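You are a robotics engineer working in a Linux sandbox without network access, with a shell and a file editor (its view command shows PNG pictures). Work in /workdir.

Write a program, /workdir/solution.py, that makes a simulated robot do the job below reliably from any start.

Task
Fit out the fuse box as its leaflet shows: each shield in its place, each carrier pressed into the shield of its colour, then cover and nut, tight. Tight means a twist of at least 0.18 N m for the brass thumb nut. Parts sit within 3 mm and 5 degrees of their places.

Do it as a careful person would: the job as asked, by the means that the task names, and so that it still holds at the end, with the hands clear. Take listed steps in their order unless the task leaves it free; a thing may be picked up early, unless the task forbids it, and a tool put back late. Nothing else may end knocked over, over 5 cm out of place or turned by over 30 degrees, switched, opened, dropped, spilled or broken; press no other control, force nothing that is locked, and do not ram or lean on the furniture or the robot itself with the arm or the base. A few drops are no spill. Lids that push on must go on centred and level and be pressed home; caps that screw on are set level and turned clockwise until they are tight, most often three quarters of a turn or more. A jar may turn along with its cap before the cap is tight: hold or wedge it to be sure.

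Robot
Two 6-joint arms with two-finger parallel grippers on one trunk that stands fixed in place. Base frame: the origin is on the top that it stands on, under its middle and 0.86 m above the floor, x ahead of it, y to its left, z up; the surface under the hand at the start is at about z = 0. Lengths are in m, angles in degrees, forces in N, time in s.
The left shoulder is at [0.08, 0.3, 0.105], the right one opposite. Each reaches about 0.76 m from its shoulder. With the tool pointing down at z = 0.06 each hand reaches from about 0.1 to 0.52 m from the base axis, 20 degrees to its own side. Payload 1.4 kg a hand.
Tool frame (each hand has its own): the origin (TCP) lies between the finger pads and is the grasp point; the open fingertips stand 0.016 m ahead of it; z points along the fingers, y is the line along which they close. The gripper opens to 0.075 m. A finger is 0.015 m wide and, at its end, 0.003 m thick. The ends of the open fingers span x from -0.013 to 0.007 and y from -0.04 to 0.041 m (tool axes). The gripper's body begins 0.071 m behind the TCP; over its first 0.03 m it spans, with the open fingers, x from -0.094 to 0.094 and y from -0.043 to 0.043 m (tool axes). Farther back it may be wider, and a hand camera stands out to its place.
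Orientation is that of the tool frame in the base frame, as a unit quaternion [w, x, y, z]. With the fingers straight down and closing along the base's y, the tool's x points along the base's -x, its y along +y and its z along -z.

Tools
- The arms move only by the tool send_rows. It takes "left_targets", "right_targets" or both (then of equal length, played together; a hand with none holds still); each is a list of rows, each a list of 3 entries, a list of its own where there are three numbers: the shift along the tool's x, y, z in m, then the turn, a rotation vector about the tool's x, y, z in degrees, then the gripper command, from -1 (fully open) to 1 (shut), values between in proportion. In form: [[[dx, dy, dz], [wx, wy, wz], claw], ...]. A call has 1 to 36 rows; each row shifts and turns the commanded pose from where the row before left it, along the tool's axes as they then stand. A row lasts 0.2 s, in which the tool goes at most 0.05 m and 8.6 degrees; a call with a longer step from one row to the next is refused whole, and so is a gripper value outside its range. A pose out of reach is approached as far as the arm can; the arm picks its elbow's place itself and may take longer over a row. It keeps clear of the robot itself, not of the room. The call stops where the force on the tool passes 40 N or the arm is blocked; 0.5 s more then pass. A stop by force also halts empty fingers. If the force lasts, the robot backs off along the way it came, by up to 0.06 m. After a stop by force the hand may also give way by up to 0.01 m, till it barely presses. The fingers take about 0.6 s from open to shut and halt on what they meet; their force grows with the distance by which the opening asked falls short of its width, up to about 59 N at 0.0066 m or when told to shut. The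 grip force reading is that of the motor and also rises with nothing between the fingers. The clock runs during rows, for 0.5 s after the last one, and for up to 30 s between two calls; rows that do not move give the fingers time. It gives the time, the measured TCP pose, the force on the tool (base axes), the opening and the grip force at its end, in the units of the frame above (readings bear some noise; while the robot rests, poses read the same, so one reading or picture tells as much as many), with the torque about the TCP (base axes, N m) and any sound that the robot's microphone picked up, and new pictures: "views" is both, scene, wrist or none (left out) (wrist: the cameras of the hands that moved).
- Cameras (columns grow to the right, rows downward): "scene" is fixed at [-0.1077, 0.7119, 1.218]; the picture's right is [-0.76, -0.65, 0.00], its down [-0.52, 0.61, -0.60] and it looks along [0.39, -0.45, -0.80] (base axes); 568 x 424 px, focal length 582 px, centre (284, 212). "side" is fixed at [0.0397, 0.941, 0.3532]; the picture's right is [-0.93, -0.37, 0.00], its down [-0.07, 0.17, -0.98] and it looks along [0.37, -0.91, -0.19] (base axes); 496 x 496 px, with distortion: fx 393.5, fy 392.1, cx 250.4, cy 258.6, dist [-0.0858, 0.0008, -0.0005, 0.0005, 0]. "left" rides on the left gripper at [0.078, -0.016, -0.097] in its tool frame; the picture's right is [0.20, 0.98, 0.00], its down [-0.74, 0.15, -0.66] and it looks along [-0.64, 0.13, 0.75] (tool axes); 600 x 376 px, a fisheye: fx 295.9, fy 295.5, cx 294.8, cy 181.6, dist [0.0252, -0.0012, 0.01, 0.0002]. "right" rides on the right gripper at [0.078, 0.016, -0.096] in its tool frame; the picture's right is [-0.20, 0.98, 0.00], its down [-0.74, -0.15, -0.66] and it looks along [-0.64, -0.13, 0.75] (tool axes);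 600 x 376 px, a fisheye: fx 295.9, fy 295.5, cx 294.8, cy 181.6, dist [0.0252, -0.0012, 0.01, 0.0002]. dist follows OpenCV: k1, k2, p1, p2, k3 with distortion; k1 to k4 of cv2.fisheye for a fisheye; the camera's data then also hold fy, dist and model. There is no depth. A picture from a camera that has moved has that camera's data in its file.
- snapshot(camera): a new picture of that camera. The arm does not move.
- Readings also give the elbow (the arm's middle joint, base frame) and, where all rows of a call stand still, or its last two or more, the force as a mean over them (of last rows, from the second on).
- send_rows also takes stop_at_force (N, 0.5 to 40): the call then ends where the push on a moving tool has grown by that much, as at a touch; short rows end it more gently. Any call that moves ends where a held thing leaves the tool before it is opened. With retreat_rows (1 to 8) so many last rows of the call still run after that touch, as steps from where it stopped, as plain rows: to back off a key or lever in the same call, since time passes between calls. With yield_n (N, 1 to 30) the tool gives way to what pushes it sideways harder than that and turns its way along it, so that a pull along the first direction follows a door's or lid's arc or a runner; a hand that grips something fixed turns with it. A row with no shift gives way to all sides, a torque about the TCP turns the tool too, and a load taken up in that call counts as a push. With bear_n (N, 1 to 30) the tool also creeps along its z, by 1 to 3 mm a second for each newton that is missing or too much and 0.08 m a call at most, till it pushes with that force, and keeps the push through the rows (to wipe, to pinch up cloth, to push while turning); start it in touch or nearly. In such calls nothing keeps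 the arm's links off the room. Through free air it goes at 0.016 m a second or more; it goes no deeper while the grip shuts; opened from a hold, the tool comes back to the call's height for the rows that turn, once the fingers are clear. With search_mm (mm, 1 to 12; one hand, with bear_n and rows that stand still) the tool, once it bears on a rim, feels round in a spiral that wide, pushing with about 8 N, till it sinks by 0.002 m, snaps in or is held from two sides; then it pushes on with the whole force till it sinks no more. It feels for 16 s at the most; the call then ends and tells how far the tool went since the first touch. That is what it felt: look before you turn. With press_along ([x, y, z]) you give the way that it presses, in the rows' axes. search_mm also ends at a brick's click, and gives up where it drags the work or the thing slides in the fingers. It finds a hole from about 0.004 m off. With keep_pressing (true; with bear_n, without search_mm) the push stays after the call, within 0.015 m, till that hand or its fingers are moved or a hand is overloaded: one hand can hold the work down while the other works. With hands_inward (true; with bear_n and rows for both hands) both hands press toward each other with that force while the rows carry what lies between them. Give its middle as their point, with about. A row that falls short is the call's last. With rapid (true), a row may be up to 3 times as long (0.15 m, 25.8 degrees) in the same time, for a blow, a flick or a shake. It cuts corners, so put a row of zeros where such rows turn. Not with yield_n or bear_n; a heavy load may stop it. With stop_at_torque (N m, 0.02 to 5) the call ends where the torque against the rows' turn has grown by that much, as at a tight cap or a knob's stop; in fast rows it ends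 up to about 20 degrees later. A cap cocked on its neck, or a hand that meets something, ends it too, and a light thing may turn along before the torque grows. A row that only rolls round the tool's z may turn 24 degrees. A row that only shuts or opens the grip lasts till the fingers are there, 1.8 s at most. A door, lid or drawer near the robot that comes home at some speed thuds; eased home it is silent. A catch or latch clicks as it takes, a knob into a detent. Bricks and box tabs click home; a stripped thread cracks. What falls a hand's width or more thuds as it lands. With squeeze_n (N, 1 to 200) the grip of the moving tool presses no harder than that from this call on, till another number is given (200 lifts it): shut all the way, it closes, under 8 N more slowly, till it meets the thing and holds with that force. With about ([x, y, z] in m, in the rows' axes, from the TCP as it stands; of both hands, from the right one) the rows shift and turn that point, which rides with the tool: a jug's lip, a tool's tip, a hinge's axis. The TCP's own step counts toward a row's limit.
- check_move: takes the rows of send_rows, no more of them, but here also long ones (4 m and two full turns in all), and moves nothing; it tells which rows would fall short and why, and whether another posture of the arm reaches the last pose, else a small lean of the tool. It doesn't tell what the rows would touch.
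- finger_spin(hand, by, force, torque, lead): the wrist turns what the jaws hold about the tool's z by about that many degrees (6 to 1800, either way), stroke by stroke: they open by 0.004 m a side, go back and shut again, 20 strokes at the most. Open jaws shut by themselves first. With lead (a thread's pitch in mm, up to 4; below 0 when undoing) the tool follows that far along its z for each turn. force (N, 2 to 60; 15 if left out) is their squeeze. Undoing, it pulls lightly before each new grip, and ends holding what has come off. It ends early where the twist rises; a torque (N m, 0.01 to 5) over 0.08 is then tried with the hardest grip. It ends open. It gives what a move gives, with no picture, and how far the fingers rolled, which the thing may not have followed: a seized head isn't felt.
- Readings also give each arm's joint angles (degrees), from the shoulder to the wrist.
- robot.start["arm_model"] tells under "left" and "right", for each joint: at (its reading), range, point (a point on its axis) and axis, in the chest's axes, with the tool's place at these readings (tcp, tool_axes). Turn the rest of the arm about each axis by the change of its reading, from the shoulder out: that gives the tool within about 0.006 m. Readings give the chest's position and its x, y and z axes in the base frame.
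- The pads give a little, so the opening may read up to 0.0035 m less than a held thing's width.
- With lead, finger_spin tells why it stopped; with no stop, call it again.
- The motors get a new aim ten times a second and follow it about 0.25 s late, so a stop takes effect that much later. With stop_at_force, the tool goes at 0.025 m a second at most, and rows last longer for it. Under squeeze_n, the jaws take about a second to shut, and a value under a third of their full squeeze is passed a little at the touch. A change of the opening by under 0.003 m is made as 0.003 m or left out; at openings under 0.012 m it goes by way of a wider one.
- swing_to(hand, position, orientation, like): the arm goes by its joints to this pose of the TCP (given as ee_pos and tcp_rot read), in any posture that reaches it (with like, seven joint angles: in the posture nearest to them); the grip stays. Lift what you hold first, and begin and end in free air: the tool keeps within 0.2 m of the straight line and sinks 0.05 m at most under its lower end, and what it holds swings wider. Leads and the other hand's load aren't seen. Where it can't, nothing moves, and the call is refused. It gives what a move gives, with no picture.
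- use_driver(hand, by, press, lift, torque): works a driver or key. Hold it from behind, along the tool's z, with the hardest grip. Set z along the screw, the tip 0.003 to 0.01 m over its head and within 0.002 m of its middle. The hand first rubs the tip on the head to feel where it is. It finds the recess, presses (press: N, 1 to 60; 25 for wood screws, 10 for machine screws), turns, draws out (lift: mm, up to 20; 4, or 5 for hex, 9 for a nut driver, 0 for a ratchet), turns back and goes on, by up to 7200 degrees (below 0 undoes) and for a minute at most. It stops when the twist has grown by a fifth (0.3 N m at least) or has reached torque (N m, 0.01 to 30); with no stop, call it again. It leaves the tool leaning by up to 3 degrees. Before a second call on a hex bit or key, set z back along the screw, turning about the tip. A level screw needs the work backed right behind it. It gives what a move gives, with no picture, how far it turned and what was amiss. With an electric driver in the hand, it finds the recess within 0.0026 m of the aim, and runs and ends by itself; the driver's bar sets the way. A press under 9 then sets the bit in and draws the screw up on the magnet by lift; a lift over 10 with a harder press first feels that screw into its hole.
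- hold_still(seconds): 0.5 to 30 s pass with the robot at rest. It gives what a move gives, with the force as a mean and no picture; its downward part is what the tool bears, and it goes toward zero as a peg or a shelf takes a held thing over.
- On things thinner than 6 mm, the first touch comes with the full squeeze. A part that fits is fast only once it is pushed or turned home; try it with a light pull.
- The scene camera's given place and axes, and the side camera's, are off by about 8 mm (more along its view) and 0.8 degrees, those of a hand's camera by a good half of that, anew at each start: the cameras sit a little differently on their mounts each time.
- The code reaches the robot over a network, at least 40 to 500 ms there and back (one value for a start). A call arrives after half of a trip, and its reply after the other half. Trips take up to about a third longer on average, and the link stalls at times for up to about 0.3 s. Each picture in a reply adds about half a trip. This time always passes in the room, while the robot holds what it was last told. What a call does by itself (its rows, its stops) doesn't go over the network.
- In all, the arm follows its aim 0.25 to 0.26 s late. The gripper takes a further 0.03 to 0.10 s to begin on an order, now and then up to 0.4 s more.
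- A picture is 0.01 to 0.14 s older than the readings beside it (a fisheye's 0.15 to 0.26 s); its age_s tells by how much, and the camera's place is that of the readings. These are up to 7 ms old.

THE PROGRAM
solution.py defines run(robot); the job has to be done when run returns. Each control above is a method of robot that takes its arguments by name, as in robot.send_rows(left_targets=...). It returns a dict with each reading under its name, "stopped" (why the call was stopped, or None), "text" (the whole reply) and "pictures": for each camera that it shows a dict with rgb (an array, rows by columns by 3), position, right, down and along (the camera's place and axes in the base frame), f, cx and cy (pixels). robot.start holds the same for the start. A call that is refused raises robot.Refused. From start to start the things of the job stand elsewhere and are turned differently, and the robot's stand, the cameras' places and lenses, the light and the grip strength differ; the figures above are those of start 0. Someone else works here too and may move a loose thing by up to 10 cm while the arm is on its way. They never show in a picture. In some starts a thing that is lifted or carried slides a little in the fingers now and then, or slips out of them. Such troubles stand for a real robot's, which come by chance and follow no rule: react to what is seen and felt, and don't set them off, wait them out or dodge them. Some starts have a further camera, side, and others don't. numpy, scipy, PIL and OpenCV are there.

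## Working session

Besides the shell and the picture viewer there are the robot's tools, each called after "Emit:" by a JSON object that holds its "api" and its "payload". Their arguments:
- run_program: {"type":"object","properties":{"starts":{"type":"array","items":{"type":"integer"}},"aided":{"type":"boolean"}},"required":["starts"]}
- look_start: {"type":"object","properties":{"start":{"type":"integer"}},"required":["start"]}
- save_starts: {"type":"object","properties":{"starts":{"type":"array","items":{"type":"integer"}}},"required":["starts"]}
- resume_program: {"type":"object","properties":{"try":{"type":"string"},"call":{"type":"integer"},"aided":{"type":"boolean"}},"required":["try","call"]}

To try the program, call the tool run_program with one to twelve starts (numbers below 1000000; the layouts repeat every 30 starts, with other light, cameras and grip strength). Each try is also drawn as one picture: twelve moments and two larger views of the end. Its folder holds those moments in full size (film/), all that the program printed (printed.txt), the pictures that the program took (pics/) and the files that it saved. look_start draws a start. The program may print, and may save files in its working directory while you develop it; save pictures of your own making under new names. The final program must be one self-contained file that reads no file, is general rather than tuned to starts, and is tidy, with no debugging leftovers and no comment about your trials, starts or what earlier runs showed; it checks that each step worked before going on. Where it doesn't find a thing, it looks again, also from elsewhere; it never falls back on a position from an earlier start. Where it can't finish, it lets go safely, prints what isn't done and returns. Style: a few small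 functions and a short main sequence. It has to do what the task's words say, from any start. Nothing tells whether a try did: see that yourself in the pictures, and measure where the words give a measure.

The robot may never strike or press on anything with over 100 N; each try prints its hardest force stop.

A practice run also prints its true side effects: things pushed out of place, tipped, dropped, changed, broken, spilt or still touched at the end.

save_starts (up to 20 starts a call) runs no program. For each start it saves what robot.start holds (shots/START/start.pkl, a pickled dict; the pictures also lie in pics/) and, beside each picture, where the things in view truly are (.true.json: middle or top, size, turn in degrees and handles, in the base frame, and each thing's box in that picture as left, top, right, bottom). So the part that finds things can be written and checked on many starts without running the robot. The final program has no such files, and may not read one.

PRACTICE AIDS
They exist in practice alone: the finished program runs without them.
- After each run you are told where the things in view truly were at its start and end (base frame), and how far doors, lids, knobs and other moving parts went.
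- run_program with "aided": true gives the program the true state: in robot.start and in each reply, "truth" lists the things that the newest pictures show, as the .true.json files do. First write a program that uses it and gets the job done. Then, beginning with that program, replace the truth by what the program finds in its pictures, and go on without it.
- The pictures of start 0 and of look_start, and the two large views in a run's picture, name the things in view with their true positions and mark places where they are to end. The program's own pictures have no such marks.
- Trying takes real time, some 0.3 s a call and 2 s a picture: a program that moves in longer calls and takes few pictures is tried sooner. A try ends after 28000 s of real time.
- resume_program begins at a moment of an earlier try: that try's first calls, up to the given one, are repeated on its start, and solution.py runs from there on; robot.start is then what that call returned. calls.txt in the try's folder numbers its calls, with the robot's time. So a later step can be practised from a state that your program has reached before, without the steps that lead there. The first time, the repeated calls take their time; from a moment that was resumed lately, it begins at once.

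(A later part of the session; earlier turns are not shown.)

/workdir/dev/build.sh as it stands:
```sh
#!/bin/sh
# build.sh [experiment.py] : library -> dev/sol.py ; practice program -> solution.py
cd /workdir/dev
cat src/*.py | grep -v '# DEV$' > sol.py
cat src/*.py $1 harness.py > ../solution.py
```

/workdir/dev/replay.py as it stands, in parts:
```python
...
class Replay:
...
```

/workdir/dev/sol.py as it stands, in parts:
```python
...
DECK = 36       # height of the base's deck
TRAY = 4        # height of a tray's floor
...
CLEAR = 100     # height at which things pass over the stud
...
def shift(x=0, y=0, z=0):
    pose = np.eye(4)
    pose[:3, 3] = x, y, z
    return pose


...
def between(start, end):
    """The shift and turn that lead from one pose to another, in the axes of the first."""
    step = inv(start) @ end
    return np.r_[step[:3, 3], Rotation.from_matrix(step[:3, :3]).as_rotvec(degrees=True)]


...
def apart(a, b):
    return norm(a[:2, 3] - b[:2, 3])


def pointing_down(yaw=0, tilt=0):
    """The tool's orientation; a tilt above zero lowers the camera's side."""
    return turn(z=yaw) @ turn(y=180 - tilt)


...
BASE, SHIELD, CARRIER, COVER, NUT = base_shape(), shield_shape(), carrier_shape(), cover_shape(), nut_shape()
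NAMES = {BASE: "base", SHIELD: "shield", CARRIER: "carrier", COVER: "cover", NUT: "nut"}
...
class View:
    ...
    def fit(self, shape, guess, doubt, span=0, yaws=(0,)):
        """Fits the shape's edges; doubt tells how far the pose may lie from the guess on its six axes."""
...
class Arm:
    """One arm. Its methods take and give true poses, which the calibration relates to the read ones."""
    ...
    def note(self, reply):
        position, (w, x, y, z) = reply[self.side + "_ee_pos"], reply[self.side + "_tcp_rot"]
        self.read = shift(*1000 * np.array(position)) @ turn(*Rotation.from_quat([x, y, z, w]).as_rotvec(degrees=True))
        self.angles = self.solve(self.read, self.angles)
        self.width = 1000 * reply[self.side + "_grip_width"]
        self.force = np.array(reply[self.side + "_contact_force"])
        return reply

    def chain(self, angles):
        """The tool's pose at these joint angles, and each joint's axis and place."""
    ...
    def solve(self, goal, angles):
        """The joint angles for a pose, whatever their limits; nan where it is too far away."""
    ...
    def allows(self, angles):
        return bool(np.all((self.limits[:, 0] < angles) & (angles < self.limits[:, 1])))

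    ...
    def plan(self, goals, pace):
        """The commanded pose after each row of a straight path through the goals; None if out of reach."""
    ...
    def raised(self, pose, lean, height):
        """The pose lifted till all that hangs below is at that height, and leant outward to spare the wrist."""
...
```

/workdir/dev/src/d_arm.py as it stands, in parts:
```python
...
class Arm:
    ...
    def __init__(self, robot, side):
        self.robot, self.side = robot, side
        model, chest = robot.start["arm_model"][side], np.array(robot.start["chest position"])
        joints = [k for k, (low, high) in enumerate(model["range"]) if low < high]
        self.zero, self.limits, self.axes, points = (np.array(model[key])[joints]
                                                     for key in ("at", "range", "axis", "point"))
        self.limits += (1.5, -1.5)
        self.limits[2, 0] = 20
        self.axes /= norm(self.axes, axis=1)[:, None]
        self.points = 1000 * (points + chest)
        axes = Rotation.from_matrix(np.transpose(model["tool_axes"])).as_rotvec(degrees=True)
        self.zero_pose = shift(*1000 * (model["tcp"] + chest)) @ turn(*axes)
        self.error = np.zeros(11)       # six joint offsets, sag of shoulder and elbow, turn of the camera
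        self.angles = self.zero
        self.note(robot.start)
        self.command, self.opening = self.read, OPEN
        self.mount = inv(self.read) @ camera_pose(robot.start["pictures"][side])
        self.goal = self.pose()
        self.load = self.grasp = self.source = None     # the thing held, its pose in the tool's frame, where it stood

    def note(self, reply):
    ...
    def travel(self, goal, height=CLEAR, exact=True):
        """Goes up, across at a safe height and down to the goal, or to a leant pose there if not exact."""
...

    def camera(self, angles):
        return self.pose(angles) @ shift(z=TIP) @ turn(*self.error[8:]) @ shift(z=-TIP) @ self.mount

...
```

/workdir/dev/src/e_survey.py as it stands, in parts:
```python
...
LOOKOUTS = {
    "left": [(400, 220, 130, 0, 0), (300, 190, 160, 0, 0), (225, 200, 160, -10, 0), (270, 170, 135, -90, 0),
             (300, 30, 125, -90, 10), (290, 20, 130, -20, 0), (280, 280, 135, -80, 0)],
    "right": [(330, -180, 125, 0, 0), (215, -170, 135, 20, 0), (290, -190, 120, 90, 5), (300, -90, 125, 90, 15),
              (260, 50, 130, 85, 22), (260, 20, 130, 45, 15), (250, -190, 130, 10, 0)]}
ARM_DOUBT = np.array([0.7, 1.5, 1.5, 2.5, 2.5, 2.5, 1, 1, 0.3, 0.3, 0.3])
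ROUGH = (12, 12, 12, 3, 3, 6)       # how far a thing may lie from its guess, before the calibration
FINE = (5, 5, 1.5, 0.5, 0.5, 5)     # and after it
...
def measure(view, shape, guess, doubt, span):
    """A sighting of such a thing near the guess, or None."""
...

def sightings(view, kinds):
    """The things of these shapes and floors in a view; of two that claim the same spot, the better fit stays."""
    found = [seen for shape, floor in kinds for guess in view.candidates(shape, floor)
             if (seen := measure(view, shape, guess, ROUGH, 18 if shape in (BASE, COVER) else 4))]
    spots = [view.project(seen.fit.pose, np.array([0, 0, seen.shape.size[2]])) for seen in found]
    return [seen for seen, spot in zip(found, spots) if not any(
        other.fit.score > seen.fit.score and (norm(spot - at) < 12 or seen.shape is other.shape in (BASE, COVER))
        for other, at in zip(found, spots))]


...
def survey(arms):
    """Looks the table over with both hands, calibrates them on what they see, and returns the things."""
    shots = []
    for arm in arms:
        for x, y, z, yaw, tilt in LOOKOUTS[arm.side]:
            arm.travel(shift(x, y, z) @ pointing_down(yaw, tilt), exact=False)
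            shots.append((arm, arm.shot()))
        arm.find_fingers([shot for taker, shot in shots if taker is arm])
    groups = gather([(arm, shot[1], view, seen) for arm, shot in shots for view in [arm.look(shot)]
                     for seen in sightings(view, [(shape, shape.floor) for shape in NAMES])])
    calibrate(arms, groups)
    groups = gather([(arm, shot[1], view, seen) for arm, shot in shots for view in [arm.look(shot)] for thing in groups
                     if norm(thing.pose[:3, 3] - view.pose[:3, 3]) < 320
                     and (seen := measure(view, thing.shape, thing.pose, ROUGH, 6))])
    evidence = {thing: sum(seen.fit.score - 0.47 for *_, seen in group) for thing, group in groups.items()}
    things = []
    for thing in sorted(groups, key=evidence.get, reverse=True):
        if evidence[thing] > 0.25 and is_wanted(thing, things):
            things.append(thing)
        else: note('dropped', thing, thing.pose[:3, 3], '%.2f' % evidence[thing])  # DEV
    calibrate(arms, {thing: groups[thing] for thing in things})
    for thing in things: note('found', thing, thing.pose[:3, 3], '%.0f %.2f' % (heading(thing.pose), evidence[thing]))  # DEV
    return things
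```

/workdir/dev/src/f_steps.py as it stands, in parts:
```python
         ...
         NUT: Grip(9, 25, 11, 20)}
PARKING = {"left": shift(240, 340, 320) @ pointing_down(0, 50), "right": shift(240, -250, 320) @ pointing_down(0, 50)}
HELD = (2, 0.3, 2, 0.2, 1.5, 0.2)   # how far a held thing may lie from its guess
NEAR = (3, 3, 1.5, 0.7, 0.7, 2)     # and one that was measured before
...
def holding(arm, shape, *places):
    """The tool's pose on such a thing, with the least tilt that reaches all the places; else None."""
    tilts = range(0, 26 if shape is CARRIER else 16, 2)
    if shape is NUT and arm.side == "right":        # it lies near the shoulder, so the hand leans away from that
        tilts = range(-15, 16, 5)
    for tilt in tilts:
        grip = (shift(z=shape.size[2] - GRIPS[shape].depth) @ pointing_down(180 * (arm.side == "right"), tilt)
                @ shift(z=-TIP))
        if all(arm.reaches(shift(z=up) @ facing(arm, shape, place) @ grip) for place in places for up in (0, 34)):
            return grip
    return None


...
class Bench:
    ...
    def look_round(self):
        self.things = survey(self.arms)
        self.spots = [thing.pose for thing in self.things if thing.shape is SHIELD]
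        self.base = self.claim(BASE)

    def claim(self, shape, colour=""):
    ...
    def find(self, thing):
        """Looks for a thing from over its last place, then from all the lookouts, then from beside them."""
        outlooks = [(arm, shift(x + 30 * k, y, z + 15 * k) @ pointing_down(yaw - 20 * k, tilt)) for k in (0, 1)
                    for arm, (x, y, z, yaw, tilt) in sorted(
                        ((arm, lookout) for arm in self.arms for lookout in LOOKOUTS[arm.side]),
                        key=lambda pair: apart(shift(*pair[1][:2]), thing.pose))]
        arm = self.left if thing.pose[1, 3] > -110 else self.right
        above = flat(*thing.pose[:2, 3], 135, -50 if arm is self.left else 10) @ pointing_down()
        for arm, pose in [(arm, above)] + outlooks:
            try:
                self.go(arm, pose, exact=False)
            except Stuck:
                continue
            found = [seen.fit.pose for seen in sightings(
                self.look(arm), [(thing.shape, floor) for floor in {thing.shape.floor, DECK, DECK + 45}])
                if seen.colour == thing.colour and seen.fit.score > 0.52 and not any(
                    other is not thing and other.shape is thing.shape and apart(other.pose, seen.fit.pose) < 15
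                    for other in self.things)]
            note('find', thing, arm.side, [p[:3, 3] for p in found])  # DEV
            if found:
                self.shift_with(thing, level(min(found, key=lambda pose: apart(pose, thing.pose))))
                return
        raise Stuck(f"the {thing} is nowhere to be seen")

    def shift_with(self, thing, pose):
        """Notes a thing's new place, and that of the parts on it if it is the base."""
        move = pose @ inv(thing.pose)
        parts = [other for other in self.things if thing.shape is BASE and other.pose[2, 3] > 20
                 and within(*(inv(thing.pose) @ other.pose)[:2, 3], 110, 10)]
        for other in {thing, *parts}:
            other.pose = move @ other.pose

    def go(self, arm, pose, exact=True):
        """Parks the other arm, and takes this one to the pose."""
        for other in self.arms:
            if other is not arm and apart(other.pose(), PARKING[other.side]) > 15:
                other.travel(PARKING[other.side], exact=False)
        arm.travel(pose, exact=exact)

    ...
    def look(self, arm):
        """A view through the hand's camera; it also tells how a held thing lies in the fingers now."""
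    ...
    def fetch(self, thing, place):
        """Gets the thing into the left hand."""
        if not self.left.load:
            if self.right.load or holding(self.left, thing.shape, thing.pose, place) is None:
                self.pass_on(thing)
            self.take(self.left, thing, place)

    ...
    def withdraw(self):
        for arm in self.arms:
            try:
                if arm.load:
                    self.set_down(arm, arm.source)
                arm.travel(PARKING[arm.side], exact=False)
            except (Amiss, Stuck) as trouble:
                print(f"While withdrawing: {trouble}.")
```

View /workdir/dev/t.png

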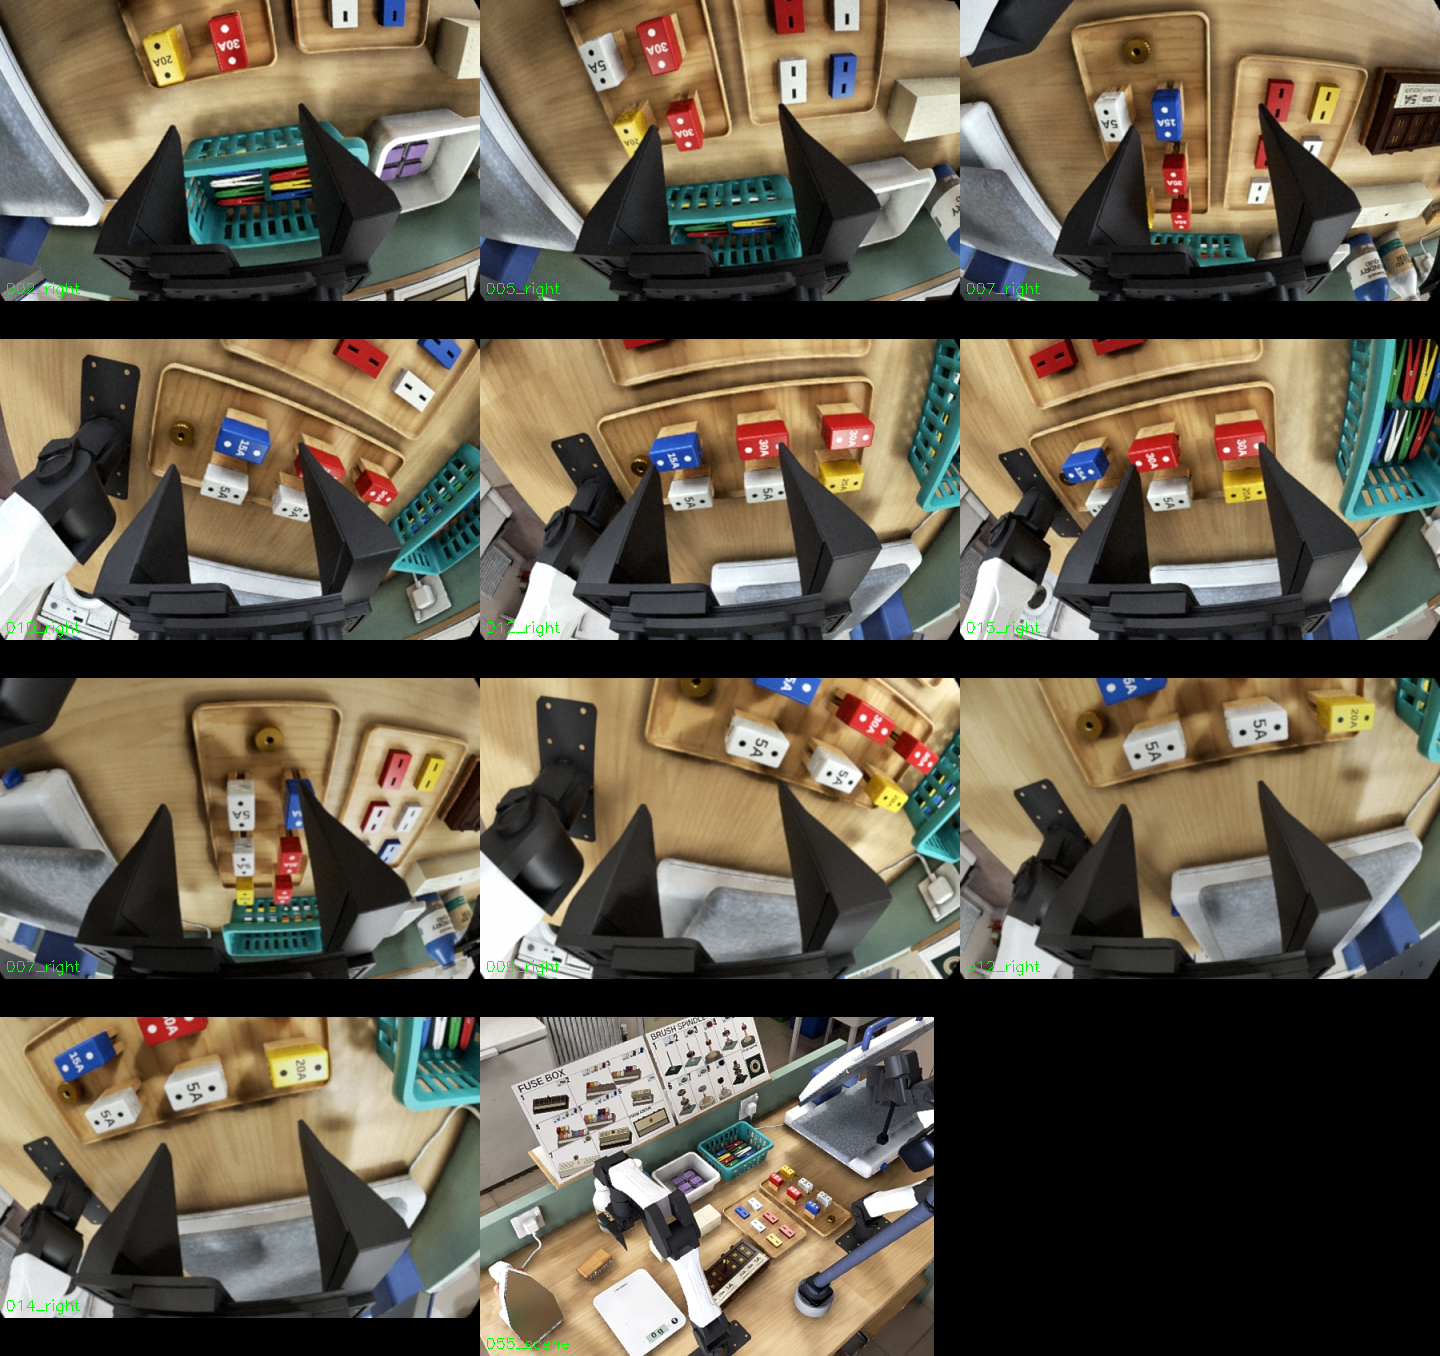

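```bash
cd /workdir/dev; python3 - <<'E'
import re
p='src/e_survey.py';s=open(p).read()
s=s.replace('''    "right": [(330, -180, 125, 0, 0), (215, -170, 135, 20, 0), (290, -190, 120, 90, 5), (300, -90, 125, 90, 15),
              (260, 50, 130, 85, 22), (260, 20, 130, 45, 15), (250, -190, 130, 10, 0)]}''','''    "right": [(370, -205, 130, 0, 0), (340, -160, 125, -80, 0), (220, -160, 125, -60, 0), (175, -190, 125, 10, 0),
              (290, -190, 120, 90, 5), (300, -90, 125, 90, 15), (260, 50, 130, 85, 22), (260, 20, 130, 45, 15),
              (270, -200, 130, 10, 0)]}''')
open(p,'w').write(s)
p='src/f_steps.py';s=open(p).read()
s=s.replace('''PARKING = {"left": shift(240, 340, 320) @ pointing_down(0, 50), "right": shift(240, -250, 320) @ pointing_down(0, 50)}''','''PARKING = {"left": shift(255, 370, 385) @ pointing_down(20, 45), "right": shift(255, -290, 390) @ pointing_down(0, 45)}''')
s=s.replace('''    tilts = range(0, 26 if shape is CARRIER else 16, 2)
''','''    tilts = range(0, 26 if shape is CARRIER and arm.side == "right" else 16, 2)
''')
old=s[s.index("            found = [seen.fit.pose for seen in sightings("):s.index("            note('find', thing")]
new='''            found = [seen.fit.pose for seen in sightings(self.look(arm), kinds, FINE) if self.could_be(thing, seen)]
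'''
s=s.replace(old,new)
s=s.replace('''        for arm, pose in [(arm, above)] + outlooks:
''','''        kinds = [(shape, floor) for shape, floor in FLOORS if shape is thing.shape or {shape, thing.shape} == {SHIELD, CARRIER}]
        for arm, pose in [(arm, above)] + outlooks:
''')
s=s.replace('''    def shift_with(self, thing, pose):''','''    def could_be(self, thing, seen):
        return (seen.shape, seen.colour) == (thing.shape, thing.colour) and seen.fit.score > 0.5 and not any(
            other is not thing and other.shape is thing.shape and apart(other.pose, seen.fit.pose) < 15
            for other in self.things)

    def shift_with(self, thing, pose):''')
s=s.replace('''HELD = (2,''','''FLOORS = [(BASE, DECK), (COVER, 0), (COVER, DECK), (SHIELD, 2), (SHIELD, DECK + 2), (CARRIER, TRAY), (CARRIER, DECK - 5),
          (NUT, 2), (NUT, DECK), (NUT, DECK + 48)]
HELD = (2,''')
open(p,'w').write(s)
p='src/e_survey.py';s=open(p).read()
s=s.replace("def sightings(view, kinds):","def sightings(view, kinds, doubt):")
s=s.replace("if (seen := measure(view, shape, guess, ROUGH, 18 if","if (seen := measure(view, shape, guess, doubt, 18 if")
s=s.replace("for seen in sightings(view, [(shape, shape.floor) for shape in NAMES])])","for seen in sightings(view, [(shape, shape.floor) for shape in NAMES], ROUGH)])")
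open(p,'w').write(s)
E
./build.sh; cat > t27.py <<'E'
from common import *
R=Replay('022_start19');arms=[Arm(R,'left'),Arm(R,'right')]
for a in arms:
    T=PARKING[a.side];q=a.solve(T,a.zero);print(q,a.allows(q),a.chain(q)[2][2:4])
    # paths from all lookouts and typical work poses to parking and back
    poses=[shift(x,y,z)@pointing_down(yaw,t) for x,y,z,yaw,t in LOOKOUTS[a.side]]
    poses+= [shift(x,y,60)@pointing_down(-90 if a.side=='left' else 90,t) for x,y,t in ([(200,330,0),(330,330,0),(200,-113,0),(400,-115,14),(470,200,0),(200,150,0)] if a.side=='left' else [(210,-280,0),(420,-290,10),(200,160,16),(330,150,16),(400,-115,0)])]
    for P in poses:
        out=[]
        for s,g,ex in (P,T,False),(T,P,True):
            a.angles=a.solve(s,a.zero);a.command=s
            for lean in range(0,45,4):
                path=[a.raised(a.pose(),lean,CLEAR),a.raised(g,lean,CLEAR)]+[g]*ex
                ps=a.plan(path,35)
                if ps is not None: break
            if ps is None: out.append(None);continue
            qs=[a.angles]
            for p in ps: qs.append(a.solve(p,qs[-1]))
            out.append((lean,len(ps),abs(np.diff(qs,axis=0)).max().round(), min(norm(a.chain(q)[2][3][:2]-a.points[0][:2]) for q in qs).round()))
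        print(a.side,P[:3,3],out)
E
python3 t27.py
```

```text
[-19.5 -14.3  54.8  94.5  90.3   0.3] False [[ 17.4 284.8 360.8]
 [124.4 322.9 586. ]]
left [400. 220. 130.] [(8, 15, np.float64(8.0), np.float64(40.0)), (12, 18, np.float64(10.0), np.float64(28.0))]
left [300. 190. 160.] [(8, 14, np.float64(9.0), np.float64(40.0)), (12, 17, np.float64(10.0), np.float64(28.0))]
left [225. 200. 160.] [(12, 14, np.float64(7.0), np.float64(28.0)), (12, 17, np.float64(10.0), np.float64(28.0))]
left [270. 170. 135.] [(8, 20, np.float64(5.0), np.float64(40.0)), (12, 23, np.float64(10.0), np.float64(28.0))]
left [300.  30. 125.] [(8, 20, np.float64(9.0), np.float64(40.0)), (12, 22, np.float64(10.0), np.float64(28.0))]
left [290.  20. 130.] [(8, 18, np.float64(13.0), np.float64(40.0)), (12, 21, np.float64(13.0), np.float64(28.0))]
left [280. 280. 135.] [(8, 19, np.float64(5.0), np.float64(40.0)), (12, 22, np.float64(10.0), np.float64(28.0))]
left [200. 330.  60.] [(8, 20, np.float64(7.0), np.float64(40.0)), (12, 23, np.float64(10.0), np.float64(28.0))]
left [330. 330.  60.] [(8, 20, np.float64(6.0), np.float64(40.0)), (12, 23, np.float64(10.0), np.float64(28.0))]
left [ 200. -113.   60.] [(8, 21, np.float64(15.0), np.float64(36.0)), (12, 24, np.float64(16.0), np.float64(23.0))]
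numpy/linalg/_linalg.py:2431: RuntimeWarning: invalid value encountered in det
  r = _umath_linalg.det(a, signature=signature)
Traceback (most recent call last):
  File "/workdir/dev/t27.py", line 14, in <module>
    ps=a.plan(path,35)
  File "/workdir/dev/sol.py", line 470, in plan
    for goal in map(self.aim, goals):
                ~~~^^^^^^^^^^^^^^^^^
  File "/workdir/dev/sol.py", line 461, in aim
    angles = self.solve(goal, self.zero)
  File "/workdir/dev/sol.py", line 438, in solve
    gap = (between(pose, goal).reshape(2, 3) @ pose[:3, :3].T).ravel()
           ~~~~~~~^^^^^^^^^^^^
  File "/workdir/dev/sol.py", line 59, in between
    return np.r_[step[:3, 3], Rotation.from_matrix(step[:3, :3]).as_rotvec(degrees=True)]
                              ~~~~~~~~~~~~~~~~~~~~^^^^^^^^^^^^^^
  File "scipy/spatial/transform/_rotation.pyx", line 1159, in scipy.spatial.transform._rotation.Rotation.from_matrix
numpy.linalg.LinAlgError: SVD did not converge
```

```bash
cd /workdir/dev; cat > t28.py <<'E'
from common import *
R=Replay('022_start19');a=Arm(R,'right')
for q in [(0,-28,85,75,90,0),(0,-24,80,78,90,0),(0,-22,76,80,90,0),(0,-26,84,80,90,0),(0,-20,72,80,90,0)]:
    T,_,P=a.chain(np.array(q,float));print(q,T[:3,3],180-sum(q[1:4]),P[2],P[3])
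E
python3 t28.py
```

```text
(0, -28, 85, 75, 90, 0) [ 277.9 -300.   328.4] 48 [ -44.1 -300.   338.1] [ 128.7 -300.   521.8]
(0, -24, 80, 78, 90, 0) [ 284.4 -300.   334.4] 46 [ -27.6 -300.   346.2] [ 142.  -300.   532.9]
(0, -22, 76, 80, 90, 0) [ 286.2 -300.   343.8] 46 [ -19.1 -300.   349.8] [ 143.9 -300.   542.3]
(0, -26, 84, 80, 90, 0) [ 268.2 -300.   315. ] 42 [ -35.9 -300.   342.3] [ 140.1 -300.   523. ]
(0, -20, 72, 80, 90, 0) [ 294.8 -300.   357.7] 48 [ -10.5 -300.   353.1] [ 145.7 -300.   551.2]
```

```bash
cd /workdir/dev; python3 - <<'E'
p='src/f_steps.py';s=open(p).read()
s=s.replace('''PARKING = {"left": shift(255, 370, 385) @ pointing_down(20, 45), "right": shift(255, -290, 390) @ pointing_down(0, 45)}
''','')
s=s.replace('''        self.spots = [thing.pose for thing in self.things if thing.shape is SHIELD]
''','''        self.spots = [thing.pose for thing in self.things if thing.shape is SHIELD]
        self.right.wait_at(np.clip(min((spot[1, 3] for spot in self.spots), default=0) - 200, -320, -250))
''')
s=s.replace('''            if other is not arm and apart(other.pose(), PARKING[other.side]) > 15:
                other.travel(PARKING[other.side], exact=False)
''','''            if other is not arm:
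                other.park()
''')
s=s.replace('''            if self.right.load or holding(self.left, thing.shape, thing.pose, place) is None:
''','''            crowded = thing.pose[1, 3] < self.right.parking[1, 3] + 175
            if self.right.load or crowded or holding(self.left, thing.shape, thing.pose, place) is None:
''')
s=s.replace("arm.travel(PARKING[arm.side], exact=False)","arm.park()")
s=s.replace('''        arm = self.left if thing.pose[1, 3] > -110 else self.right
''','''        arm = self.left if thing.pose[1, 3] > -50 else self.right
''')
open(p,'w').write(s)
p='src/d_arm.py';s=open(p).read()
s=s.replace('''        self.goal = self.pose()
        self.load =''','''        self.goal = self.pose()
        self.wait_at(370 if side == "left" else -250)
        self.load =''')
s=s.replace('''    def camera(self, angles):''','''    def wait_at(self, y):
        """Sets where the hand waits while the other one works: at that y, with the arm folded up high."""
        swing = np.degrees(np.arcsin((y - self.points[0, 1]) / 185))
        self.parking = self.chain(np.array([swing, -28, 83, 79, 90, 0]))[0]

    def park(self):
        if norm(between(self.pose(), self.parking)[:3]) > 50:
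            self.travel(self.parking, exact=False)

    def camera(self, angles):''')
open(p,'w').write(s)
E
./build.sh; sed -i 's/T=PARKING\[a.side\];/a.wait_at(370 if a.side=="left" else float(sys.argv[1]));T=a.parking;/; s/a.angles=a.solve(s,a.zero);a.command=s/a.angles=a.solve(s,a.zero);a.command=s\n            if np.isnan(a.angles[0]): continue/; s/abs(np.diff(qs,axis=0)).max().round(), min(norm(a.chain(q)\[2\]\[3\]\[:2\]-a.points\[0\]\[:2\]) for q in qs).round()/int(abs(np.diff(qs,axis=0)).max()), int(min(norm(a.chain(q)[2][3][:2]-a.points[0][:2]) for q in qs))/' t27.py; python3 t27.py -250;  python3 t27.py -315 | grep right
```

```text
[ 22.2 -28.   83.   79.   90.    0. ] True [[-36.3 339.3 338.1]
 [117.6 276.4 527.8]]
left [400. 220. 130.] [(0, 12, 9, 62), (0, 14, 9, 62)]
left [300. 190. 160.] [(0, 11, 6, 62), (0, 13, 6, 62)]
left [225. 200. 160.] [(0, 10, 4, 62), (0, 12, 4, 62)]
left [270. 170. 135.] [(0, 15, 5, 62), (0, 17, 5, 62)]
left [300.  30. 125.] [(0, 14, 7, 62), (0, 16, 7, 62)]
left [290.  20. 130.] [(0, 13, 9, 62), (0, 15, 9, 62)]
left [280. 280. 135.] [(0, 14, 8, 62), (0, 16, 8, 62)]
left [200. 330.  60.] [(0, 16, 9, 62), (0, 18, 9, 62)]
left [330. 330.  60.] [(0, 16, 10, 62), (0, 18, 10, 62)]
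left [ 200. -113.   60.] [(8, 17, 15, 34), (8, 20, 15, 34)]
left [ 400. -115.   60.] [None]
left [470. 200.  60.] [(4, 16, 8, 48), (4, 18, 8, 48)]
left [200. 150.  60.] [(0, 16, 6, 62), (0, 18, 6, 62)]
[ 15.7 -28.   83.   79.   90.    0. ] True [[ -40.3 -328.1  338.1]
 [ 119.9 -283.1  527.8]]
right [ 370. -205.  130.] [(0, 11, 9, 62), (0, 13, 9, 62)]
right [ 340. -160.  125.] [(0, 17, 9, 62), (0, 19, 9, 62)]
right [ 220. -160.  125.] [(0, 15, 10, 62), (0, 17, 10, 62)]
right [ 175. -190.  125.] [(0, 11, 5, 62), (0, 13, 5, 62)]
right [ 290. -190.  120.] [(0, 15, 6, 62), (0, 17, 6, 62)]
right [300. -90. 125.] [(0, 14, 6, 62), (0, 16, 6, 62)]
right [260.  50. 130.] [(0, 15, 8, 62), (0, 17, 8, 62)]
right [260.  20. 130.] [(0, 14, 10, 62), (0, 16, 10, 62)]
right [ 270. -200.  130.] [(0, 10, 7, 62), (0, 12, 7, 62)]
right [ 210. -280.   60.] [(0, 16, 7, 62), (0, 18, 7, 62)]
right [ 420. -290.   60.] [(0, 16, 9, 62), (0, 18, 9, 62)]
right [200. 160.  60.] [(0, 19, 18, 62), (0, 21, 18, 62)]
right [330. 150.  60.] [None]
right [ 400. -115.   60.] [(0, 16, 7, 62), (0, 18, 7, 62)]
right [ 370. -205.  130.] [(0, 12, 8, 62), (0, 14, 8, 62)]
right [ 340. -160.  125.] [(0, 15, 12, 62), (0, 17, 12, 62)]
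right [ 220. -160.  125.] [(0, 13, 12, 62), (0, 15, 12, 62)]
right [ 175. -190.  125.] [(0, 12, 6, 62), (0, 14, 6, 62)]
right [ 290. -190.  120.] [(0, 17, 4, 62), (0, 19, 4, 62)]
right [300. -90. 125.] [(0, 17, 5, 62), (0, 19, 5, 62)]
right [260.  50. 130.] [(0, 16, 11, 62), (0, 18, 11, 62)]
right [260.  20. 130.] [(0, 16, 11, 62), (0, 18, 11, 62)]
right [ 270. -200.  130.] [(0, 11, 6, 62), (0, 13, 6, 62)]
right [ 210. -280.   60.] [(0, 18, 6, 62), (0, 20, 6, 62)]
right [ 420. -290.   60.] [(0, 18, 7, 62), (0, 20, 7, 62)]
right [200. 160.  60.] [(0, 21, 19, 62), (0, 23, 19, 62)]
right [330. 150.  60.] [None]
right [ 400. -115.   60.] [(0, 18, 7, 62), (0, 20, 7, 62)]
```

```bash
cd /workdir/dev
./build.sh; python3 -c "import sol"
```

```text
(no output)
```

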